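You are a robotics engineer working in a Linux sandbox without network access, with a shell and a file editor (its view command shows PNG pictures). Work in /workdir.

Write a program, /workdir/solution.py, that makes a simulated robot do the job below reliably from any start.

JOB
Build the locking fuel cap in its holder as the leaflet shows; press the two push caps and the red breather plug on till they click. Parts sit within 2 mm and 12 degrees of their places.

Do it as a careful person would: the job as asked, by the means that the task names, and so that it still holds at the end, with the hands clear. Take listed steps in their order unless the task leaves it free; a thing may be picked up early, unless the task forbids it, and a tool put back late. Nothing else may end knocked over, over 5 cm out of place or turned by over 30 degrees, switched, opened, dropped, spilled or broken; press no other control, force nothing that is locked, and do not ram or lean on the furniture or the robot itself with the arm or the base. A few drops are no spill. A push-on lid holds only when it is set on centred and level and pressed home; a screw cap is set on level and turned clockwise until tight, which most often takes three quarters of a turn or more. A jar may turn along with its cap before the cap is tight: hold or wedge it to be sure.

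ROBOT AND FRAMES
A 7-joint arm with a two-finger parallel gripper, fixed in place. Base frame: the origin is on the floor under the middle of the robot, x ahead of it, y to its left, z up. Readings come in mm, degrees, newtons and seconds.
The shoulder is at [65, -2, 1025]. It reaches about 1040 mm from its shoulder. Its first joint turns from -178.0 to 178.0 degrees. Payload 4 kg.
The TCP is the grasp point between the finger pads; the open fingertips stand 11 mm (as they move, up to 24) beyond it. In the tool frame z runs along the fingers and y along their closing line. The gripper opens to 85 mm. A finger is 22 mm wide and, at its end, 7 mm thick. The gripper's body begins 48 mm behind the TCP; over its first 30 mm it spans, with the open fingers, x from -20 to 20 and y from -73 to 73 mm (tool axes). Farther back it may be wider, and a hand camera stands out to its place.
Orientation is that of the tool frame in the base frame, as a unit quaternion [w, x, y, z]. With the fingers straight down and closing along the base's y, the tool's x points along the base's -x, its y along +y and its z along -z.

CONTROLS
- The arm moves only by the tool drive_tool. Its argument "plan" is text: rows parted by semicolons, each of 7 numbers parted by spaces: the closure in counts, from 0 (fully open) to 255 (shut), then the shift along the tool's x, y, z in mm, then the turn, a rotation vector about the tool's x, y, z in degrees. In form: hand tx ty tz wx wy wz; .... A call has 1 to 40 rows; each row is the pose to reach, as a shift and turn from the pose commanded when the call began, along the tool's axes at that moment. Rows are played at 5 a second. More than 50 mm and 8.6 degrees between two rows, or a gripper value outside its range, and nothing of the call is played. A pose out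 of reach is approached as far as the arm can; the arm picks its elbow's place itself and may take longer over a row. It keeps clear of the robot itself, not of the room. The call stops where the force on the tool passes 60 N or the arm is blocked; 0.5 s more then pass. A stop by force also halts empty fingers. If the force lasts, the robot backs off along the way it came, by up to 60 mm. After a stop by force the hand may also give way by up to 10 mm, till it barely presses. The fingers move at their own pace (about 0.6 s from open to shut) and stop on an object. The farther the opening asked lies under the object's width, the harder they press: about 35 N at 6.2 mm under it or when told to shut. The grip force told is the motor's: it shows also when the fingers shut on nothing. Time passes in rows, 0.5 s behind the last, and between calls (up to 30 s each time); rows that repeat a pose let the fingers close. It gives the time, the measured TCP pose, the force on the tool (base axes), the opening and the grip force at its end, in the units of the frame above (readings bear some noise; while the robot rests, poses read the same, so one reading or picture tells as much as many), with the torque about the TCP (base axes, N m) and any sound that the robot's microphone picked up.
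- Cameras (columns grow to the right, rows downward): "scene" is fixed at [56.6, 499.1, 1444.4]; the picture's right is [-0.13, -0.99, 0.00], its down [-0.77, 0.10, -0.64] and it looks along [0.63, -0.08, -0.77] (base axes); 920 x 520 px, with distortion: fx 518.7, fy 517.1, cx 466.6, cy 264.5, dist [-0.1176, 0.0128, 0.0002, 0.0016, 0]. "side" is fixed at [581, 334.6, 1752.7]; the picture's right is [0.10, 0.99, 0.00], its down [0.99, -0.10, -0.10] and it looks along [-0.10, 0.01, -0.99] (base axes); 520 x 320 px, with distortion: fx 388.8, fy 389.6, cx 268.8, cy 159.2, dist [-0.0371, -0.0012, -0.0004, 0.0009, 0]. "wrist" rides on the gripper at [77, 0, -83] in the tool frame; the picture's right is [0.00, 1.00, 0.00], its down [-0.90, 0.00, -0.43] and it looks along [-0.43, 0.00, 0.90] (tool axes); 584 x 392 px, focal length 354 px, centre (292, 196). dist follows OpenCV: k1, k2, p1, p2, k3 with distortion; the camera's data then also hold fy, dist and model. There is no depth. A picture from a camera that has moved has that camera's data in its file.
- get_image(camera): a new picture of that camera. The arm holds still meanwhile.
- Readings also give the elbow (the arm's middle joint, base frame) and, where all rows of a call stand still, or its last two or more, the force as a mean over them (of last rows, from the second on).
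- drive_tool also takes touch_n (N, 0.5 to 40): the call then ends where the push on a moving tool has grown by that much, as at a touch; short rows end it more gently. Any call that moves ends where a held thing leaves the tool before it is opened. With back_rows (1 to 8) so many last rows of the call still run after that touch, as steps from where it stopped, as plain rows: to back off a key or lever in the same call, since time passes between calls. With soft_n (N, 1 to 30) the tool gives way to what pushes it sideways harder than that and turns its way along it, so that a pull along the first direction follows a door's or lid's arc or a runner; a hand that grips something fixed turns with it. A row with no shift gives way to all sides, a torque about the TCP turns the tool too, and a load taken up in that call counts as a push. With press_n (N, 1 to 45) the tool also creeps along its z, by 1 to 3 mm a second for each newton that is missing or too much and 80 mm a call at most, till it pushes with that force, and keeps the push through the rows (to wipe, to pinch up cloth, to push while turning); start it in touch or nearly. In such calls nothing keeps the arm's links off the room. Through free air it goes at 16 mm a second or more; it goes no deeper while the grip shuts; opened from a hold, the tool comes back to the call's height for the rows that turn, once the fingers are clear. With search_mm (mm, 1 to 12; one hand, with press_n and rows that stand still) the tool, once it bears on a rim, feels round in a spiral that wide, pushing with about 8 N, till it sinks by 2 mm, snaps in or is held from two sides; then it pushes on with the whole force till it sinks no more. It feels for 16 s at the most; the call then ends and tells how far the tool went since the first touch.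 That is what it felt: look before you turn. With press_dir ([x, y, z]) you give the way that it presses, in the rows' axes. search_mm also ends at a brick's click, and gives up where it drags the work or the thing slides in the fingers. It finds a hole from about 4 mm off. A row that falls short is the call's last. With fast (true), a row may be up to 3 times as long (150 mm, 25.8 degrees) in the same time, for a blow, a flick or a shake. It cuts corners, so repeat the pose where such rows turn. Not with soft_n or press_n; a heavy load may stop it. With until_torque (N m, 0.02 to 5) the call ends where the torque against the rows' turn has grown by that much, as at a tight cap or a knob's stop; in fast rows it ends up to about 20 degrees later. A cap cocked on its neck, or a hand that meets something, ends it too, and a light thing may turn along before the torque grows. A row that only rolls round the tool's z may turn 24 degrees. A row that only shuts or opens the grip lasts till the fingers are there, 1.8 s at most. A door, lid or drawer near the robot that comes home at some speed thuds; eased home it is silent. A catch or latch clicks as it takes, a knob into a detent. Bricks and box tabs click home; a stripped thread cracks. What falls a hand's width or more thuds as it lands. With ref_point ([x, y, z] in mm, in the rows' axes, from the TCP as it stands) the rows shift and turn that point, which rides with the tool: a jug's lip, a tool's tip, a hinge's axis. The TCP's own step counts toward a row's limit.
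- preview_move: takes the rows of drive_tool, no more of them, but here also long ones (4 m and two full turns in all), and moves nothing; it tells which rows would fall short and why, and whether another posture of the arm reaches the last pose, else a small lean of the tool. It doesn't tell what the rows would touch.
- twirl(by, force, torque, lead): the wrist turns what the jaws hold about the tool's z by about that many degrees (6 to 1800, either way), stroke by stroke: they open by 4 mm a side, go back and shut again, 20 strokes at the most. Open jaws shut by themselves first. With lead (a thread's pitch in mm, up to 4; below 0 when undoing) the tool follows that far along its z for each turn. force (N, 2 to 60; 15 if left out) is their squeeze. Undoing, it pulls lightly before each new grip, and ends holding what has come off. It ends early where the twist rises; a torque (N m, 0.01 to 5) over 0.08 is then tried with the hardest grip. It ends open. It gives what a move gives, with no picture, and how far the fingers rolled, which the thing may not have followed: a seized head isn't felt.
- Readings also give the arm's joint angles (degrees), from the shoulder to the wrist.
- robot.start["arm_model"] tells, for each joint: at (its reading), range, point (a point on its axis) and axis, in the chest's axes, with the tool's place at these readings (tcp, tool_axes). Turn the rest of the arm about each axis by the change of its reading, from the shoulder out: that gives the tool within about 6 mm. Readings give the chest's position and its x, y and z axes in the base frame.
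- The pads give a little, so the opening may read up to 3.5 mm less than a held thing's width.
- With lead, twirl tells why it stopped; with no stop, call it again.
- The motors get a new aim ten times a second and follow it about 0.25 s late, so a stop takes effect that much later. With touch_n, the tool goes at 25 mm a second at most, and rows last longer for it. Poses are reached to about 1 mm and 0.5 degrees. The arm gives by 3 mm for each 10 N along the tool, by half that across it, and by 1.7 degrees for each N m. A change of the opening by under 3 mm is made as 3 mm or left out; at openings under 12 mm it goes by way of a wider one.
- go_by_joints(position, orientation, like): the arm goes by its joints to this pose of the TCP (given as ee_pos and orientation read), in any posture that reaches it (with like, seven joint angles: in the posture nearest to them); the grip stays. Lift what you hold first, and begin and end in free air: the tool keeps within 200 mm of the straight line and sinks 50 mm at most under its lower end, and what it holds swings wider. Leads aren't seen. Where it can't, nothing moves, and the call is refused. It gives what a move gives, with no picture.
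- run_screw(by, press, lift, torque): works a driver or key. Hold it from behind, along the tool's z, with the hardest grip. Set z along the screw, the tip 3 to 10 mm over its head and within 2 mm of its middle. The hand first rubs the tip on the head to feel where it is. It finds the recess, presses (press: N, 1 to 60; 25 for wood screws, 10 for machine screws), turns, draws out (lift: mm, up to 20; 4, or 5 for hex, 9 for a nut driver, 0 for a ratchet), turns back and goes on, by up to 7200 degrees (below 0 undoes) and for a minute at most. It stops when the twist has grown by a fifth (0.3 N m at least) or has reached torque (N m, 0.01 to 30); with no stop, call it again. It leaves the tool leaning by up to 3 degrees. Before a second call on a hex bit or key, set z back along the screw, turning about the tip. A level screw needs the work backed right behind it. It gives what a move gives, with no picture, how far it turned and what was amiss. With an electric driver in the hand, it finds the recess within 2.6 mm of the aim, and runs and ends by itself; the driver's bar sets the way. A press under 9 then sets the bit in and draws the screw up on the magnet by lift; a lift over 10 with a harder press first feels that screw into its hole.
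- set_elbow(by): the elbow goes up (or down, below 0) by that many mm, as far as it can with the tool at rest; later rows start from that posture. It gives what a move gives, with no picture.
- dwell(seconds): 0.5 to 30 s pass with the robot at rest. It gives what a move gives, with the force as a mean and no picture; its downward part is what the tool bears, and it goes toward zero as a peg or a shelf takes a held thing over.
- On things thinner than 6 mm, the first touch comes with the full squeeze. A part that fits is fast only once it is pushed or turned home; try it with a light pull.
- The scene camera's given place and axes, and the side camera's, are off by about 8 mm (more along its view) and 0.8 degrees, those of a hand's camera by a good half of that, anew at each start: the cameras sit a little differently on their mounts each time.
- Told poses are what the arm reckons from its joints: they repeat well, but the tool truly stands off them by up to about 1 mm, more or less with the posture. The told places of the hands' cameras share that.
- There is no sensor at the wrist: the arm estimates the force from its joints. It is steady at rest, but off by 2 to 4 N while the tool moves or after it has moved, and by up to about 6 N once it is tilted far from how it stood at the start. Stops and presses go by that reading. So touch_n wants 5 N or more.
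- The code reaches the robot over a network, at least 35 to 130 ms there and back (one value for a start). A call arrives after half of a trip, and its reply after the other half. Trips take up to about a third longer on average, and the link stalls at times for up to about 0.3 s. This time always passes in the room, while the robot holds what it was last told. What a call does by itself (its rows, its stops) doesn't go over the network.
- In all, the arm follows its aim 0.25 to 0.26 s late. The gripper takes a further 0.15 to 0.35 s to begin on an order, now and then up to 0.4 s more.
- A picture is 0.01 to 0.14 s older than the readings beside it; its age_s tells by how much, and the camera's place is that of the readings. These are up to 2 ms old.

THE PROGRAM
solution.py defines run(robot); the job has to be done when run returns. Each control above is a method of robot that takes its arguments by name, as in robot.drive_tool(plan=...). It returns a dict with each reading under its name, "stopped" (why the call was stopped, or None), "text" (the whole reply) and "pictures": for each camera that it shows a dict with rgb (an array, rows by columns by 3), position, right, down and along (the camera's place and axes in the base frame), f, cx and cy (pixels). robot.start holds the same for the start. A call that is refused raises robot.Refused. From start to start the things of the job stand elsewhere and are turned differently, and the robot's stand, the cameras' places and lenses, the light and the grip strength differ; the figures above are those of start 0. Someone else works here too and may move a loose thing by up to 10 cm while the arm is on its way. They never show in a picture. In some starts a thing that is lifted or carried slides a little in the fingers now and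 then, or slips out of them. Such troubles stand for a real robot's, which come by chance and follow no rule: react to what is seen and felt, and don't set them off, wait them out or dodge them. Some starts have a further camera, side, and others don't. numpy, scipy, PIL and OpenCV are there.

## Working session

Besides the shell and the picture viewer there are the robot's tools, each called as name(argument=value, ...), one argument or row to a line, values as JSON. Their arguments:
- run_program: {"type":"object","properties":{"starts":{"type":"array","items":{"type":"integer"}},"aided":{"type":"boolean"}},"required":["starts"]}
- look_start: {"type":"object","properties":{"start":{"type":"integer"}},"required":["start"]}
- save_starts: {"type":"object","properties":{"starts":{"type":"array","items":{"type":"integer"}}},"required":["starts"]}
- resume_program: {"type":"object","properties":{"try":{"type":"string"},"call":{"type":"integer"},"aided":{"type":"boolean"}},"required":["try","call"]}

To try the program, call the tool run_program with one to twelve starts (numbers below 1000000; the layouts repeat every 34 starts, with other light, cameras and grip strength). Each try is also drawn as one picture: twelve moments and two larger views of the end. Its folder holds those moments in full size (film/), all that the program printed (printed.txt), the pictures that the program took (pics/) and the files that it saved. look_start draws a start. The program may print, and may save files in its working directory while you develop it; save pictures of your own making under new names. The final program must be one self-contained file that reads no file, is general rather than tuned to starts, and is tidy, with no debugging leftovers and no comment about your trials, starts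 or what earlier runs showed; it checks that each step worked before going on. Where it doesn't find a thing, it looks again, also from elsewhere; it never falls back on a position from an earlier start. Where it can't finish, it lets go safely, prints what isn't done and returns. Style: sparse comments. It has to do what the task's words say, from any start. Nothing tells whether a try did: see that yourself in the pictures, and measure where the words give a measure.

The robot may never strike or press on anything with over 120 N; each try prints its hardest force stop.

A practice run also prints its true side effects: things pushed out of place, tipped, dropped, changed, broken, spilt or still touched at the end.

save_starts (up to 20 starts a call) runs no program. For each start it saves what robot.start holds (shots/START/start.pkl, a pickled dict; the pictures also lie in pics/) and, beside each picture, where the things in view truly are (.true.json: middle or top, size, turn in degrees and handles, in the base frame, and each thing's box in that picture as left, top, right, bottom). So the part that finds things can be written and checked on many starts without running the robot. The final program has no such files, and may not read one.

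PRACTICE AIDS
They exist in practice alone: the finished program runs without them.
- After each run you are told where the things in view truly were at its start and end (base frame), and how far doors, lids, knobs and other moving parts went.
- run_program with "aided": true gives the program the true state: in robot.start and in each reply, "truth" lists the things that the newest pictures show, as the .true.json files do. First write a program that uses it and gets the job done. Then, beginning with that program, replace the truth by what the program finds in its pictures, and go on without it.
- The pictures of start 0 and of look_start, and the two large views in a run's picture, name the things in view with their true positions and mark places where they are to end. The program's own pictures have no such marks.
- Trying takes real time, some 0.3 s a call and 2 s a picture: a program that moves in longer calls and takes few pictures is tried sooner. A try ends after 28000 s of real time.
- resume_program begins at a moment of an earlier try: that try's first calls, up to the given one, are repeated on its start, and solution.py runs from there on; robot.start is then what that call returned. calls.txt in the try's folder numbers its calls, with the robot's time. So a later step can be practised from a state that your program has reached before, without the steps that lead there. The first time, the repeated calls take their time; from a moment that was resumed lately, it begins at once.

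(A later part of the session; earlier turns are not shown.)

run_program(
  starts=[1,7,8,17],
  aided=true,
)

```text
start 1: the program ran to its end; ended at 806 s after 531 calls; force stops 0; side effects: none; picture: runs/025_start1/film.png
truly, at the start (base frame, mm): fuel cap barrel middle [614.0, 470.0, 755.0], turned 45.0 degrees; seal spring middle [309.0, 576.0, 763.0], turned -65.0 degrees; seal plate middle [349.0, 489.0, 761.0], turned -65.0 degrees; rubber gasket middle [222.0, 536.0, 762.0], turned -65.0 degrees; latch body middle [426.0, 322.0, 749.0], turned -76.0 degrees; drive cam middle [492.0, 504.0, 745.0], turned 15.0 degrees; brass latch middle [632.0, 198.0, 757.0], turned -64.0 degrees; brass latch middle [650.0, 143.0, 757.0], turned -78.0 degrees; latch cover middle [675.0, 240.0, 761.0], turned -62.0 degrees; push cap middle [364.0, 304.0, 745.0], turned -98.0 degrees; push cap middle [670.0, 379.0, 745.0], turned 169.0 degrees; breather plug middle [630.0, 101.0, 758.0], turned 92.0 degrees; fuel cap shell middle [522.0, 395.0, 771.0], turned -45.0 degrees; ring board middle [286.0, 513.0, 751.0], turned -65.0 degrees; latch board middle [642.0, 172.0, 751.0], turned -72.0 degrees
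truly, at the end (base frame, mm): fuel cap barrel middle [522.0, 395.0, 768.0], turned -45.0 degrees; seal spring middle [522.0, 394.0, 756.0], turned -96.0 degrees; seal plate middle [522.0, 395.0, 760.0], turned -95.0 degrees; rubber gasket middle [522.0, 395.0, 764.0], turned -75.0 degrees; latch body middle [522.0, 395.0, 776.0], turned -45.0 degrees; brass latch middle [510.0, 407.0, 779.0], turned 135.0 degrees; brass latch middle [534.0, 383.0, 779.0], turned -46.0 degrees; latch cover middle [522.0, 395.0, 786.0], turned -45.0 degrees; push cap middle [532.0, 405.0, 792.0], turned -82.0 degrees; push cap middle [512.0, 385.0, 792.0], turned -177.0 degrees; breather plug middle [522.0, 395.0, 790.0], turned 120.0 degrees; fuel cap shell middle [522.0, 395.0, 771.0], turned -45.0 degrees; leaflet middle [649.0, 636.0, 873.0], turned -44.0 degrees; latch board middle [642.0, 172.0, 751.0], turned -72.0 degrees; ring board middle [285.0, 512.0, 751.0], turned -65.0 degrees
Trying again, as the gasket has moved in the fingers.
Trying again, as the gasket has moved in the fingers.
Trying again, as the gasket has moved in the fingers.
Trying again, as the gasket has moved in the fingers.
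Trying again, as the gasket has moved in the fingers.
The fuel cap is built.

start 7: the program ran to its end; ended at 747 s after 470 calls; force stops 0; side effects: none; picture: runs/025_start7/film.png
truly, at the start (base frame, mm): fuel cap barrel middle [675.0, 406.0, 755.0], turned 164.0 degrees; seal spring middle [382.0, 492.0, 763.0], turned -51.0 degrees; seal plate middle [443.0, 418.0, 761.0], turned -51.0 degrees; rubber gasket middle [307.0, 431.0, 762.0], turned -51.0 degrees; latch body middle [534.0, 555.0, 749.0], turned 179.0 degrees; drive cam middle [804.0, -25.0, 745.0], turned 88.0 degrees; brass latch middle [624.0, 126.0, 757.0], turned -28.0 degrees; brass latch middle [671.0, 92.0, 757.0], turned -42.0 degrees; latch cover middle [634.0, 186.0, 761.0], turned -26.0 degrees; push cap middle [549.0, 109.0, 757.0], turned 72.0 degrees; push cap middle [601.0, 428.0, 745.0], turned -80.0 degrees; breather plug middle [678.0, 264.0, 747.0], turned 20.0 degrees; latch board middle [648.0, 111.0, 751.0], turned -36.0 degrees; fuel cap shell middle [593.0, 324.0, 771.0], turned -45.0 degrees; ring board middle [375.0, 424.0, 751.0], turned -51.0 degrees
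truly, at the end (base frame, mm): fuel cap barrel middle [593.0, 324.0, 768.0], turned 136.0 degrees; seal spring middle [593.0, 324.0, 756.0], turned -67.0 degrees; seal plate middle [593.0, 324.0, 760.0], turned -66.0 degrees; rubber gasket middle [593.0, 325.0, 764.0], turned -81.0 degrees; latch body middle [593.0, 324.0, 776.0], turned 135.0 degrees; drive cam middle [593.0, 324.0, 779.0], turned 133.0 degrees; brass latch middle [581.0, 336.0, 779.0], turned 135.0 degrees; brass latch middle [605.0, 312.0, 779.0], turned -45.0 degrees; latch cover middle [593.0, 324.0, 786.0], turned -45.0 degrees; push cap middle [603.0, 334.0, 792.0], turned 114.0 degrees; push cap middle [583.0, 314.0, 792.0], turned -67.0 degrees; breather plug middle [593.0, 324.0, 790.0], turned -22.0 degrees; fuel cap shell middle [593.0, 324.0, 771.0], turned -45.0 degrees; latch board middle [648.0, 112.0, 751.0], turned -36.0 degrees; ring board middle [375.0, 424.0, 751.0], turned -51.0 degrees; leaflet middle [863.0, 468.0, 873.0], turned -52.0 degrees
The fuel cap is built.

start 8: the program ran to its end; ended at 758 s after 465 calls; force stops 0; side effects: none; picture: runs/025_start8/film.png
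truly, at the start (base frame, mm): fuel cap barrel middle [654.0, 276.0, 755.0], turned -84.0 degrees; seal spring middle [370.0, 424.0, 763.0], turned -44.0 degrees; seal plate middle [438.0, 357.0, 761.0], turned -44.0 degrees; rubber gasket middle [303.0, 355.0, 762.0], turned -44.0 degrees; latch body middle [648.0, 363.0, 749.0], turned -27.0 degrees; drive cam middle [807.0, 248.0, 745.0], turned -160.0 degrees; brass latch middle [686.0, 114.0, 757.0], turned -43.0 degrees; brass latch middle [722.0, 68.0, 757.0], turned -57.0 degrees; latch cover middle [711.0, 168.0, 761.0], turned -41.0 degrees; push cap middle [632.0, 212.0, 745.0], turned -23.0 degrees; push cap middle [533.0, 0.0, 745.0], turned 127.0 degrees; breather plug middle [524.0, 96.0, 746.0], turned -159.0 degrees; ring board middle [371.0, 356.0, 751.0], turned -44.0 degrees; fuel cap shell middle [557.0, 288.0, 771.0], turned -45.0 degrees
truly, at the end (base frame, mm): fuel cap barrel middle [557.0, 289.0, 768.0], turned -45.0 degrees; seal spring middle [557.0, 289.0, 756.0], turned -59.0 degrees; seal plate middle [557.0, 288.0, 760.0], turned -58.0 degrees; rubber gasket middle [466.0, 311.0, 754.0], turned -52.0 degrees; latch body middle [558.0, 289.0, 776.0], turned -44.0 degrees; drive cam middle [557.0, 289.0, 779.0], turned 134.0 degrees; brass latch middle [545.0, 301.0, 779.0], turned 136.0 degrees; brass latch middle [570.0, 277.0, 779.0], turned -44.0 degrees; latch cover middle [558.0, 288.0, 786.0], turned -44.0 degrees; push cap middle [547.0, 278.0, 792.0], turned 9.0 degrees; push cap middle [568.0, 299.0, 792.0], turned 173.0 degrees; breather plug middle [558.0, 288.0, 790.0], turned 72.0 degrees; fuel cap shell middle [558.0, 289.0, 771.0], turned -44.0 degrees; ring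 board middle [371.0, 356.0, 751.0], turned -44.0 degrees; latch board middle [705.0, 93.0, 751.0], turned -51.0 degrees; leaflet middle [804.0, 472.0, 873.0], turned -54.0 degrees
Trying again, as the gasket has moved in the fingers.
The fuel cap is built.

start 17: the program ran to its end; ended at 2108 s after 1135 calls; force stops 0; side effects: none; picture: runs/025_start17/film.png
truly, at the start (base frame, mm): fuel cap barrel middle [666.0, 173.0, 767.0], turned -22.0 degrees; seal spring middle [376.0, 605.0, 763.0], turned -49.0 degrees; seal plate middle [439.0, 532.0, 761.0], turned -49.0 degrees; rubber gasket middle [303.0, 543.0, 762.0], turned -49.0 degrees; latch body middle [233.0, 617.0, 749.0], turned -12.0 degrees; drive cam middle [793.0, 138.0, 745.0], turned -65.0 degrees; brass latch middle [674.0, 298.0, 757.0], turned -39.0 degrees; brass latch middle [713.0, 256.0, 757.0], turned -53.0 degrees; latch cover middle [695.0, 355.0, 761.0], turned -37.0 degrees; push cap middle [606.0, 487.0, 745.0], turned -113.0 degrees; push cap middle [548.0, 265.0, 745.0], turned -126.0 degrees; breather plug middle [507.0, 278.0, 746.0], turned 59.0 degrees; fuel cap shell middle [522.0, 395.0, 771.0], turned -45.0 degrees; latch board middle [694.0, 279.0, 751.0], turned -47.0 degrees
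truly, at the end (base frame, mm): fuel cap barrel middle [522.0, 394.0, 768.0], turned -13.0 degrees; seal spring middle [522.0, 394.0, 756.0], turned -37.0 degrees; seal plate middle [522.0, 394.0, 760.0], turned -36.0 degrees; rubber gasket middle [437.0, 453.0, 751.0], turned -70.0 degrees; latch body middle [522.0, 394.0, 776.0], turned -14.0 degrees; drive cam middle [522.0, 394.0, 779.0], turned -14.0 degrees; brass latch middle [538.0, 390.0, 779.0], turned -15.0 degrees; brass latch middle [505.0, 399.0, 779.0], turned 165.0 degrees; latch cover middle [522.0, 394.0, 786.0], turned -14.0 degrees; push cap middle [552.0, 408.0, 765.0], turned -119.0 degrees; push cap middle [570.0, 437.0, 746.0], turned -109.0 degrees; breather plug middle [507.0, 278.0, 746.0], turned 59.0 degrees; fuel cap shell middle [522.0, 394.0, 771.0], turned -14.0 degrees; latch board middle [694.0, 279.0, 751.0], turned -47.0 degrees; ring board middle [371.0, 538.0, 751.0], turned -49.0 degrees; leaflet middle [774.0, 542.0, 873.0], turned -44.0 degrees
Trying again, as the gasket has moved in the fingers.
Trying again, as the gasket has moved in the fingers.
Trying again, as the hand can't get at the cover.
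Trying again, as the hand can't get at the cover.
Trying again, as the hand can't get at the cover.
Trying again, as the hand can't get at the cover.
Trying again, as the hand can't get at the cover.
Trying again, as the hand can't get at the cover.
Trying again, as the hand can't get at the cover.
Trying again, as the grip on the cap is wrong.
Trying again, as the hand can't get at the cap.
Trying again, as the hand can't get at the cap.
Trying again, as the hand can't get at the cap.
Trying again, as the cap has moved in the fingers.
Trying again, as the cap has moved in the fingers.
Stopped, as the cap couldn't be fitted. Not fitted: cap, cap, plug.
```

```bash
cd /workdir; python sm.py 25
```

```text
025_start1 806s z740.34 n12|barrel RELOC seat(0.37 0.3 -0.2 -0.5 p25)|gasket <has moved in the fingers pic 51 @150> <has moved in the fingers pic 57 @166> <has moved in the fingers pic 63 @182> <has moved in the fingers pic 69 @198> <has moved in the fingers pic 75 @214>|cover sp sp => OK
025_start7 747s z740.1 n12|barrel RELOC|cam RELOC|plug ex(0.69 d0 t90/90) RELOC => OK
025_start8 758s z740.31 n12|barrel sp|gasket <has moved in the fingers pic 44 @127>|cam RELOC|plug ex(0.79 d1 t180/180) RELOC ex(0.68 d1 t90/90) RELOC => OK
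025_start17 2108s z740.22 n12|barrel sp|gasket <has moved in the fingers pic 45 @129> <has moved in the fingers pic 52 @147>|cam ex(0.00 d54 t0/0) SRCH0 RELOC|cover sp seat(0.22 0.1 0.2 6.2 p110) ex(0.60 d23 t0/14) RELOC ROOM <hand can't get at pic 110 @339> seat(0.29 0.8 0.3 3.2 p112) ex(0.87 d32 t18/14) RELOC ROOM <hand can't get at pic 112 @346> seat(0.23 0.0 0.2 6.3 p114) ex(0.62 d22 t0/14) RELOC ROOM <hand can't get at pic 114 @353> seat(0.29 0.7 0.3 3.1 p116) ex(0.79 d32 t3/14) RELOC ROOM <hand can't get at pic 116 @360> seat(0.23 0.1 0.2 6.2 p118) ex(0.58 d22 t0/14) SRCH0 SRCH1 seat(0.30 0.9 0.4 3.4 p127) ex(0.79 d26 t5/14) RELOC ROOM <hand can't get at pic 127 @388> seat(0.23 -0.1 0.3 6.2 p129) ex(0.7 => Stopped, as the cap couldn't be fitted. Not fitted: cap, cap, plug.
```

```bash
cd /workdir && ls && wc -l src/*.py && cat mk.sh && ls runs | tail -12
```

```text
base.py
c1.py
c10.py
c11.py
c2.py
c3.py
c4.pkl
c4.py
c5.py
c6.py
c7.py
c8.py
c9.py
cal0.npy
cs0.pkl
d1.py
d2.py
d3.py
d4.py
data.py
dbg.py
e1.py
e2.py
e3.py
e4.py
ed.py
ex.py
lib.py
m1.py
m1b.py
m2.py
m3.py
m4.py
m5.py
m6.py
m7.py
m8.py
m9.py
meas.py
mk.sh
ov.py
pics
rl.py
runs
s1.py
sh.py
shots
sm.py
solution.py
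src
st.py
start0
tr.py
vw.py
x1.py
x2.py
x3.py
x4.py
x5.py
xh.py
   77 src/a_head.py
  123 src/b_shape.py
  193 src/c_parts.py
  157 src/d_view.py
  121 src/e_arm.py
  103 src/f_eye.py
  269 src/g_scene.py
  148 src/h_hand.py
  326 src/i_job.py
 1517 total
#!/bin/bash
cd /workdir; if [ "$1" = final ]; then cat src/*.py > solution.py; else cat src/*.py dbg.py > solution.py; fi; python -c "exec(open('/workdir/solution.py').read())" && wc -l solution.py
022_start25
023_start0
024_start1
024_start17
024_start3
024_start6
024_start7
024_start8
025_start1
025_start17
025_start7
025_start8
```

```bash
cd /workdir && cat src/a_head.py src/b_shape.py src/c_parts.py
```

```text
"""Builds the locking fuel cap in its holder.

Parts are found and measured by fitting edge models to pictures of the hand camera, which is
calibrated on the holder. Lengths are in mm, angles in degrees, poses are 4 x 4 matrices.
"""
import itertools

import cv2
import numpy as np
from scipy.optimize import least_squares
from scipy.spatial.transform import Rotation

X, Y, Z = np.eye(3)


def pose(at=(0, 0, 0), turn=(0, 0, 0)):
    T = np.eye(4)
    T[:3, :3] = cv2.Rodrigues(np.radians(np.asarray(turn, float)))[0]
    T[:3, 3] = at
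    return T


def shift(x=0.0, y=0.0, z=0.0):
    return pose((x, y, z))


def spin(axis, angle):
    return pose(turn=axis * angle)


def inv(T):
    out = np.eye(4)
    out[:3, :3] = T[:3, :3].T
    out[:3, 3] = -T[:3, :3].T @ T[:3, 3]
    return out


def apply(T, points):
    return np.asarray(points, float) @ T[:3, :3].T + T[:3, 3]


def turn_of(T):
    return Rotation.from_matrix(T[:3, :3]).as_rotvec(degrees=True)


def yaw_of(T):
    return np.degrees(np.arctan2(T[1, 0] - T[0, 1], T[0, 0] + T[1, 1]))


def heading(v):
    return np.degrees(np.arctan2(v[1], v[0]))


def norm(v):
    return np.linalg.norm(v, axis=-1)


def wrap(angle, period=360.0):
    return (angle + period / 2) % period - period / 2


def angle_between(a, b):
    return np.degrees(np.arccos(np.clip(a @ b / (norm(a) * norm(b)), -1, 1)))


def moved(T, by):
    out = T.copy()
    out[:3, 3] += by
    return out


def placed(T, at):
    out = T.copy()
    out[:3, 3] = at
    return out


class Shape:
    """A solid of cones and blocks, added or cut in order, with the edges that a picture can show."""

    def __init__(self, step=1.0):
        self.step = step
        self.solids, self.walls, self.lines = [], [], []

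    def ring(self, r, z, at=(0, 0)):
        a = np.linspace(0, 2 * np.pi, max(12, int(2 * np.pi * r / self.step)), endpoint=False)
        c, s = np.cos(a), np.sin(a)
        self.lines.append(np.c_[at[0] + r * c, at[1] + r * s, z + 0 * a, -s, c, 0 * a])
        return self

    def line(self, a, b):
        a, b = np.array(a, float), np.array(b, float)
        n = max(2, int(norm(b - a) / self.step))
        t = (np.arange(n)[:, None] + 0.5) / n
        self.lines.append(np.c_[a + (b - a) * t, np.tile((b - a) / norm(b - a), (n, 1))])
        return self

    def cone(self, r, z0, z1, at=(0, 0), top=None, cut=False, rims=(0, 1)):
        top = r if top is None else top
        slope = (top - r) / (z1 - z0)

        def holds(p):
            z = p[..., 2]
            inside = (p[..., 0] - at[0]) ** 2 + (p[..., 1] - at[1]) ** 2 < (r + slope * (z - z0)) ** 2
            return inside & (z >= z0) & (z <= z1)
        self.solids.append((holds, cut))
        for k in rims:
            self.ring((r, top)[k], (z0, z1)[k], at)
        n = round(np.hypot(z1 - z0, top - r) / self.step)
        if not cut and n:
            self.walls += [(*at, z0 + h, r + slope * h, slope) for h in (np.arange(n) + 0.5) / n * (z1 - z0)]
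        return self

    def prism(self, outline, y0, y1, cut=False, edges=True):
        """The convex outline, (x, z) counter-clockwise, drawn out along y."""
        sides = list(zip(outline, outline[1:] + outline[:1]))

        def holds(p):
            inside = (p[..., 1] >= y0) & (p[..., 1] <= y1)
            for a, b in sides:
                inside &= (b[0] - a[0]) * (p[..., 2] - a[1]) >= (b[1] - a[1]) * (p[..., 0] - a[0])
            return inside
        self.solids.append((holds, cut))
        for a, b in sides if edges else ():
            self.line((a[0], y0, a[1]), (a[0], y1, a[1]))
            for y in (y0, y1):
                self.line((a[0], y, a[1]), (b[0], y, b[1]))
        return self

    def block(self, xs, ys, zs, **how):
        return self.prism([(xs[0], zs[0]), (xs[1], zs[0]), (xs[1], zs[1]), (xs[0], zs[1])], *ys, **how)

    def holds(self, points):
        inside = np.zeros(points.shape[:-1], bool)
        for holds, cut in self.solids:
            inside = inside & ~holds(points) if cut else inside | holds(points)
        return inside

    def finish(self):
        """Keeps the lines that are real creases, and samples the solid on a grid for quick sight tests."""
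        lines = np.vstack(self.lines)
        u = np.cross(lines[:, 3:], [0.31, 0.17, 0.93])
        u /= norm(u)[:, None]
        a = np.linspace(0, 2 * np.pi, 48, endpoint=False)[:, None, None]
        share = self.holds(lines[:, :3] + 0.15 * (np.cos(a) * u + np.sin(a) * np.cross(lines[:, 3:], u))).mean(0)
        self.low, self.high = lines[:, :3].min(0) - 1, lines[:, :3].max(0) + 1
        lines = lines[(abs(share - 0.5) > 0.06) & (abs(share - 0.5) < 0.45)]
        self.lines = lines[np.sort(np.unique(lines[:, :3].round(1), axis=0, return_index=True)[1])]
        self.walls = np.array(self.walls).reshape(-1, 5)
        return self

    def hides(self, points, eye):
        """Whether the solid stands between the points and the eye, both in its own frame."""
        way = eye - points
        way = np.where(abs(way) < 1e-6, 1e-6, way) / norm(way)[:, None]
        a, b = (self.low - points) / way, (self.high - points) / way
        near, far = np.maximum(np.minimum(a, b).max(1), 0.6), np.maximum(a, b).min(1)
        hidden = far > near
        if hidden.any():
            t = near[hidden, None] + (far - near)[hidden, None] * np.linspace(0, 1, 30) ** 1.5
            hidden[hidden] = self.holds(points[hidden, None] + way[hidden, None] * t[..., None]).any(1)
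        return hidden

    def edges(self, eye):
        """Points and directions of the creases and outlines that show from the eye."""
        x, y, z, r, slope = self.walls.T
        c = (r + slope * (eye[2] - z)) / np.maximum(np.hypot(eye[0] - x, eye[1] - y), 1e-6)
        found = [self.lines]
        for side in (-1, 1):
            a = np.arctan2(eye[1] - y, eye[0] - x) + side * np.arccos(np.clip(c, -1, 1))
            out = np.c_[np.cos(a), np.sin(a), 0 * a]
            rim = np.c_[x, y, z] + out * r[:, None]
            real = (abs(c) < 1) & self.holds(rim - 0.1 * out) & ~self.holds(rim + 0.1 * out)
            found.append(np.c_[rim, out * slope[:, None] + Z][real])
        found = np.vstack(found)
        return found[~self.hides(found[:, :3], eye)]


class Group:
    """Shapes at fixed poses that act as one."""

    def __init__(self, items):
        self.items = items

    def hides(self, points, eye, but=None):
        hidden = np.zeros(len(points), bool)
        for k, (shape, T) in enumerate(self.items):
            if k != but:
                hidden |= shape.hides(apply(inv(T), points), apply(inv(T), eye))
        return hidden

    def edges(self, eye):
        found = []
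        for k, (shape, T) in enumerate(self.items):
            lines = shape.edges(apply(inv(T), eye))
            lines = np.c_[apply(T, lines[:, :3]), lines[:, 3:] @ T[:3, :3].T]
            found.append(lines[~self.hides(lines[:, :3], eye, but=k)])
        return np.vstack(found)


POST, PIN, OPEN = 14.5, 15.0, 85.0
CORNERS = np.array([(-1, -1), (1, -1), (1, 1), (-1, 1)])
BOLTS = CORNERS * (53, 36)
PLATE_TOP, BOARD_TOP, PEDESTAL_TOP = 8.0, 12.0, 20.0


def holder_shape():
    s = Shape(2).block((-61, 61), (-45, 45), (0, PLATE_TOP)).cone(44, PLATE_TOP, 16.7, rims=(1,))
    s.cone(40, PLATE_TOP, 16.7, cut=True, rims=(1,))
    for at in BOLTS:
        s.cone(4.2, PLATE_TOP, 10.8, at, rims=(1,))
    return s


def shell_shape():
    s = Shape(1.2).cone(39, 0, 12.5, rims=(1,)).cone(36.2, 5, 12.5, cut=True, rims=(1,))
    s.cone(21.6, 5, 18, rims=(1,)).cone(21.6, 18, 19, top=20.4, rims=(1,)).cone(18, 5, 19, cut=True, rims=(1,))
    s.cone(10.1, 5, 25.8, rims=(1,)).cone(7.1, 5, 25.8, cut=True, rims=(1,))
    s.block((-10.5, 10.5), (-1.7, 1.7), (5, 25.8), cut=True)
    for y in (-POST, POST):
        s.cone(2, 5, 45, (0, y), rims=()).cone(2, 45, 46.1, (0, y), top=1.3, rims=(1,))
    return s


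def barrel_shape():
    s = Shape(0.7).cone(6.8, 0, 20.4).block((-3.5, 3.5), (-1.25, 1.25), (20.4, 29.8))
    for z in np.arange(5) * 3.0 + 5.2:
        s.block((-8.8, 8.8), (-1.3, 1.3), (z, z + 1), edges=False)
    for x in (-8.8, 8.8):
        for y in (-1.3, 1.3):
            s.line((x, y, 5.2), (x, y, 18.2))
    return s


def ring_shape(outer, inner, height):
    return Shape(1.5).cone(outer, 0, height).cone(inner, 0, height, cut=True)


def gasket_shape():
    s = Shape(1.5).cone(28, 0, 1, top=29, rims=(1,)).cone(29, 1, 4.4, rims=(1,)).cone(29, 4.4, 5.4, top=28, rims=(1,))
    return s.cone(22, 0, 4.4, cut=True, rims=(1,)).cone(22, 4.4, 5.4, top=22.8, cut=True, rims=(1,)).ring(22, 0.01)


def body_shape():
    s = Shape().cone(21, 0, 10.9).cone(10.3, 0, 10.9, cut=True)
    s.block((-22, 22), (-7.4, 7.4), (7, 10.9), cut=True).ring(21, 7).ring(10.3, 7)
    for side in (-1, 1):
        s.cone(4.15, 10.9, 17.3, (0, side * POST)).cone(2.45, 0, 17.3, (0, side * POST), cut=True)
        s.cone(1.8, 7, 14, (side * PIN, 0), rims=(0,)).cone(1.8, 14, 15, (side * PIN, 0), top=1.1, rims=(1,))
    return s


def cam_shape():
    return Shape(0.6).cone(6.6, 0, 10).block((-3.7, 3.7), (-1.65, 1.65), (0, 10), cut=True)


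def latch_shape():
    outline = [(-7.7, 0), (12.2, 0), (12.2, 1.9), (5, 10), (-7.7, 10)]
    return Shape(0.7).prism(outline, -7, 7).cone(2.05, 0, 10, cut=True)


def cover_shape():
    s = Shape().cone(21, 0, 2.4).cone(4.15, 0, 2.4, cut=True)
    for y in (-POST, POST):
        s.cone(2.35, 0, 2.4, (0, y), cut=True)
    return s


def cap_shape():
    s = Shape(0.6).cone(5.9, 0, 6.7).cone(5.9, 6.7, 8.6, top=5, rims=()).cone(5, 8.6, 9.6, top=2, rims=())
    return s.cone(2, 0, 7, cut=True, rims=(0,))


def plug_shape():
    s = Shape(0.6).cone(3.6, 0, 2.8).cone(6.95, 2.8, 10.9).cone(6.95, 10.9, 12, top=6)
    return s.cone(1.2, 4, 12, cut=True)


def circle(r, z, n=16):
    a = np.linspace(0, 2 * np.pi, n, endpoint=False)
    return np.c_[r * np.cos(a), r * np.sin(a), np.full(n, z)]


class Kind:
    """A kind of part. Its core lies inside the solid; tint is its colour against white, shade its contrast."""

    def __init__(self, name, shape, radius, height, core, tint, shade=0, period=0, rests=()):
        self.name, self.shape, self.radius, self.height = name, shape.finish(), radius, height
        self.core, self.tint, self.shade, self.period = circle(*core), np.array(tint), shade, period
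        self.hull = np.vstack([self.shape.lines[::2, :3], Z * height, (0, 0, 0)])
        self.middle, self.large = X * (self.hull[:, 0].min() + self.hull[:, 0].max()) / 2 + Z * height / 2, radius > 15
        self.seated = 0.35 if name == "barrel" else 0.55
        self.rests = [self.grounded(T) for T in (np.eye(4), *rests)]

    def grounded(self, T):
        """The pose shifted so that the part rests over the origin."""
        return moved(T, -np.r_[apply(T, self.middle)[:2], apply(T, self.hull)[:, 2].min()])

    def likeness(self, tone):
        """How well tones, taken against white and the surroundings, suit this kind. Glare takes colour away."""
        strength = np.clip(tone[..., :2] @ self.tint / (self.tint @ self.tint + 1e-9), 0.55, 1.3)
        miss = norm(tone[..., :2] - strength[..., None] * self.tint) / (0.09 + 0.25 * norm(self.tint) + 0.06 * (self.shade < 0))
        return np.exp(-miss ** 4 / 2) * (np.clip(tone[..., 2] * self.shade / 0.2, 0, 1) if self.shade else 1)

    def resting_poses(self, at):
        """Every way to rest over this point, in lists of one attitude each."""
        for rest in self.rests:
            period = 360 if abs(rest[2, 2]) < 0.5 else self.period
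            yield [pose(at, Z * yaw) @ rest for yaw in range(0, period or 1, 15)]


HOLDER, SHELL = holder_shape().finish(), shell_shape().finish()
BOARD = Shape(6).block((-95, 95), (-95, 95), (0, BOARD_TOP)).finish()
LEAFLET = Shape(6).prism([(0, 0), (190, 0), (139, 265)], -210, 210).finish()
STEEL, BRASS, WOOD, GREEN = (-0.08, 0.1), (0.17, -0.65), (0.17, -0.14), (-0.21, 0.0)
UPTURNED, LYING = spin(X, 180), spin(Y, -90)
BARREL = Kind("barrel", barrel_shape(), 6.8, 29.8, (4, 17), STEEL, period=180, rests=[LYING @ spin(Z, a) for a in (55, 90, 125)])
SPRING = Kind("spring", ring_shape(24.2, 22.3, 6), 24.2, 6, (23.3, 3), (0.03, 0.02), shade=-1)
PLATE = Kind("plate", ring_shape(30, 22.4, 2.3), 30, 2.3, (26, 1), BRASS)
GASKET = Kind("gasket", gasket_shape(), 29, 5.4, (25.5, 3), (-0.65, -0.35))
BODY = Kind("body", body_shape(), 21, 17.3, (17, 5), STEEL, period=180)
CAM = Kind("cam", cam_shape(), 6.6, 10, (4.6, 9.5), (0, 0), shade=1, period=180, rests=[LYING @ spin(Z, a) for a in (0, 60, 120)])
LATCH = Kind("latch", latch_shape(), 7, 10, (4, 6), BRASS, period=360, rests=[UPTURNED, LYING, spin(X, 90), spin(X, -90)])
COVER = Kind("cover", cover_shape(), 21, 2.4, (9, 1), (-0.02, 0.04), period=180)
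CAP = Kind("cap", cap_shape(), 5.9, 9.6, (3.5, 5), (-0.05, 0.08), shade=-1, rests=[UPTURNED, LYING])
PLUG = Kind("plug", plug_shape(), 6.95, 12, (4, 7), (0.8, 0), rests=[UPTURNED, LYING])


def fingertip(width):
    """How far the fingertips stand beyond the TCP at this opening."""
    return np.sqrt(57.5 ** 2 - (width - 11) ** 2 / 4) - 33.4


def fingers_shape(width):
    s, tip = Shape(50), fingertip(width)
    for side in (-1, 1):
        for half, inner, outer, end in ((11.5, 0.2, 7.5, 0.5), (8.5, 7, 14.5, -7.5), (14, 1, 60, -38)):
            ys = sorted((side * (width / 2 + inner), side * (width / 2 + outer)))
            s.block((-half, half), ys, (tip - 60, tip + end))
    return s.finish()




def hand_points(width):
    """Points on the outside of the fingers, the palm, the camera and the wrist, in the tool's frame."""
    fingers = [(x, side * (width / 2 + out), fingertip(width) - back) for x in np.linspace(-11, 11, 9)
               for out, back in ((0, 0), (3.5, 0), (7, 0), (0, 8), (14.5, 8), (24, 35)) for side in (-1, 1)]
    palm = [(x, y, z) for x in (-20, 20) for y in np.linspace(-1, 1, 9) * (56 + width / 5) for z in (-48, -78)]
    camera = [(x, y, z) for x in (50, 75, 100) for y in np.linspace(-45, 45, 5) for z in (-70, -115)]
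    return np.vstack([fingers, palm, camera, *(circle(47, z) for z in range(-90, -341, -35))])


class Grip:
    """A way to hold a part: the width, the lowest and highest place for the fingertips, and the hand's yaws."""

    def __init__(self, width, low, high, yaws=(0,), offset=0, tilt=40):
        self.width, self.low, self.high, self.offset = width, low, high, offset
        self.yaws, self.tilts = [yaw + flip for yaw in yaws for flip in (0, 180)], range(-tilt, tilt + 1, 5)


class Step:
    """A part's seat in the shell's frame. The part engages depth above it; the fingertips stay above floor."""

    def __init__(self, kind, seat, grip, depth, floor, turns=(0,), parent=None):
        self.kind, self.grip, self.depth, self.floor, self.parent = kind, grip, depth, floor, parent
        self.pressed = kind in (GASKET, CAP, PLUG)
        self.seats = [seat @ spin(Z, turn + flip) for turn in turns for flip in range(0, 360, kind.period or 180)]


ANY = range(0, 180, 15)
CAP_GRIP, LATCH_GRIP = Grip(11.8, 2.5, 4, tilt=0), Grip(14, 5, 6.5, offset=3, tilt=0)
STEPS = [
    Step(BARREL, shift(z=5), Grip(7, 22.3, 24, (90,), tilt=0), 21, 26.8),
    Step(SPRING, shift(z=5), Grip(48.4, 1.5, 3.5, tilt=20), 14, 13, ANY),
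    Step(PLATE, shift(z=11), Grip(60, -1.5, 0.3, tilt=20), 8, 13.5, ANY),
    Step(GASKET, shift(z=13.2), Grip(58, -2.5, 0.5, tilt=20), 5.8, 14, ANY),
    Step(BODY, shift(z=19), Grip(42, 2.5, 4.5, ANY, tilt=20), 27, 20),
    Step(CAM, shift(z=26), Grip(13.2, 6, 7, (90,), tilt=0), 9, 35, parent=BARREL),
    Step(LATCH, shift(PIN + 0.3, 0, 26), LATCH_GRIP, 8, 30.7, parent=BODY),
    Step(LATCH, spin(Z, 180) @ shift(PIN + 0.3, 0, 26), LATCH_GRIP, 8, 30.7, parent=BODY),
    Step(COVER, shift(z=36.4), Grip(42, -1.5, 0.3, ANY, tilt=20), 9.8, 36.7),
    Step(CAP, shift(0, POST, 38.8), CAP_GRIP, 7.4, 39.5, (90,)),
    Step(CAP, shift(0, -POST, 38.8), CAP_GRIP, 7.4, 39.5, (90,)),
    Step(PLUG, shift(z=36.1), Grip(13.9, 4.5, 7, tilt=0), 2.8, 39.5, (90,), parent=COVER),
]
# Grips that serve only to move a standing part to where the hand can take it well.
CARRYING_GRIPS = {
    BARREL: [Grip(13.6, 8, 14, (-30, -15, 0, 15, 30)), Grip(17.6, 8, 12, (90,))],
    SPRING: [Grip(48.4, 1, 3.5)], PLATE: [Grip(60, -1.5, 0.5)], GASKET: [Grip(58, -2.5, 1)], COVER: [Grip(42, -1.5, 0.5, ANY)],
    BODY: [Grip(42, 2, 5.5, ANY)], CAM: [Grip(13.2, 3, 7, ANY)], CAP: [Grip(11.8, 1.5, 4.5)], PLUG: [Grip(13.9, 4, 8)],
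    LATCH: [Grip(14, 3, 6.5), Grip(19.9, 0.5, 0.8, (90,), offset=2.25, tilt=0)],
}
```

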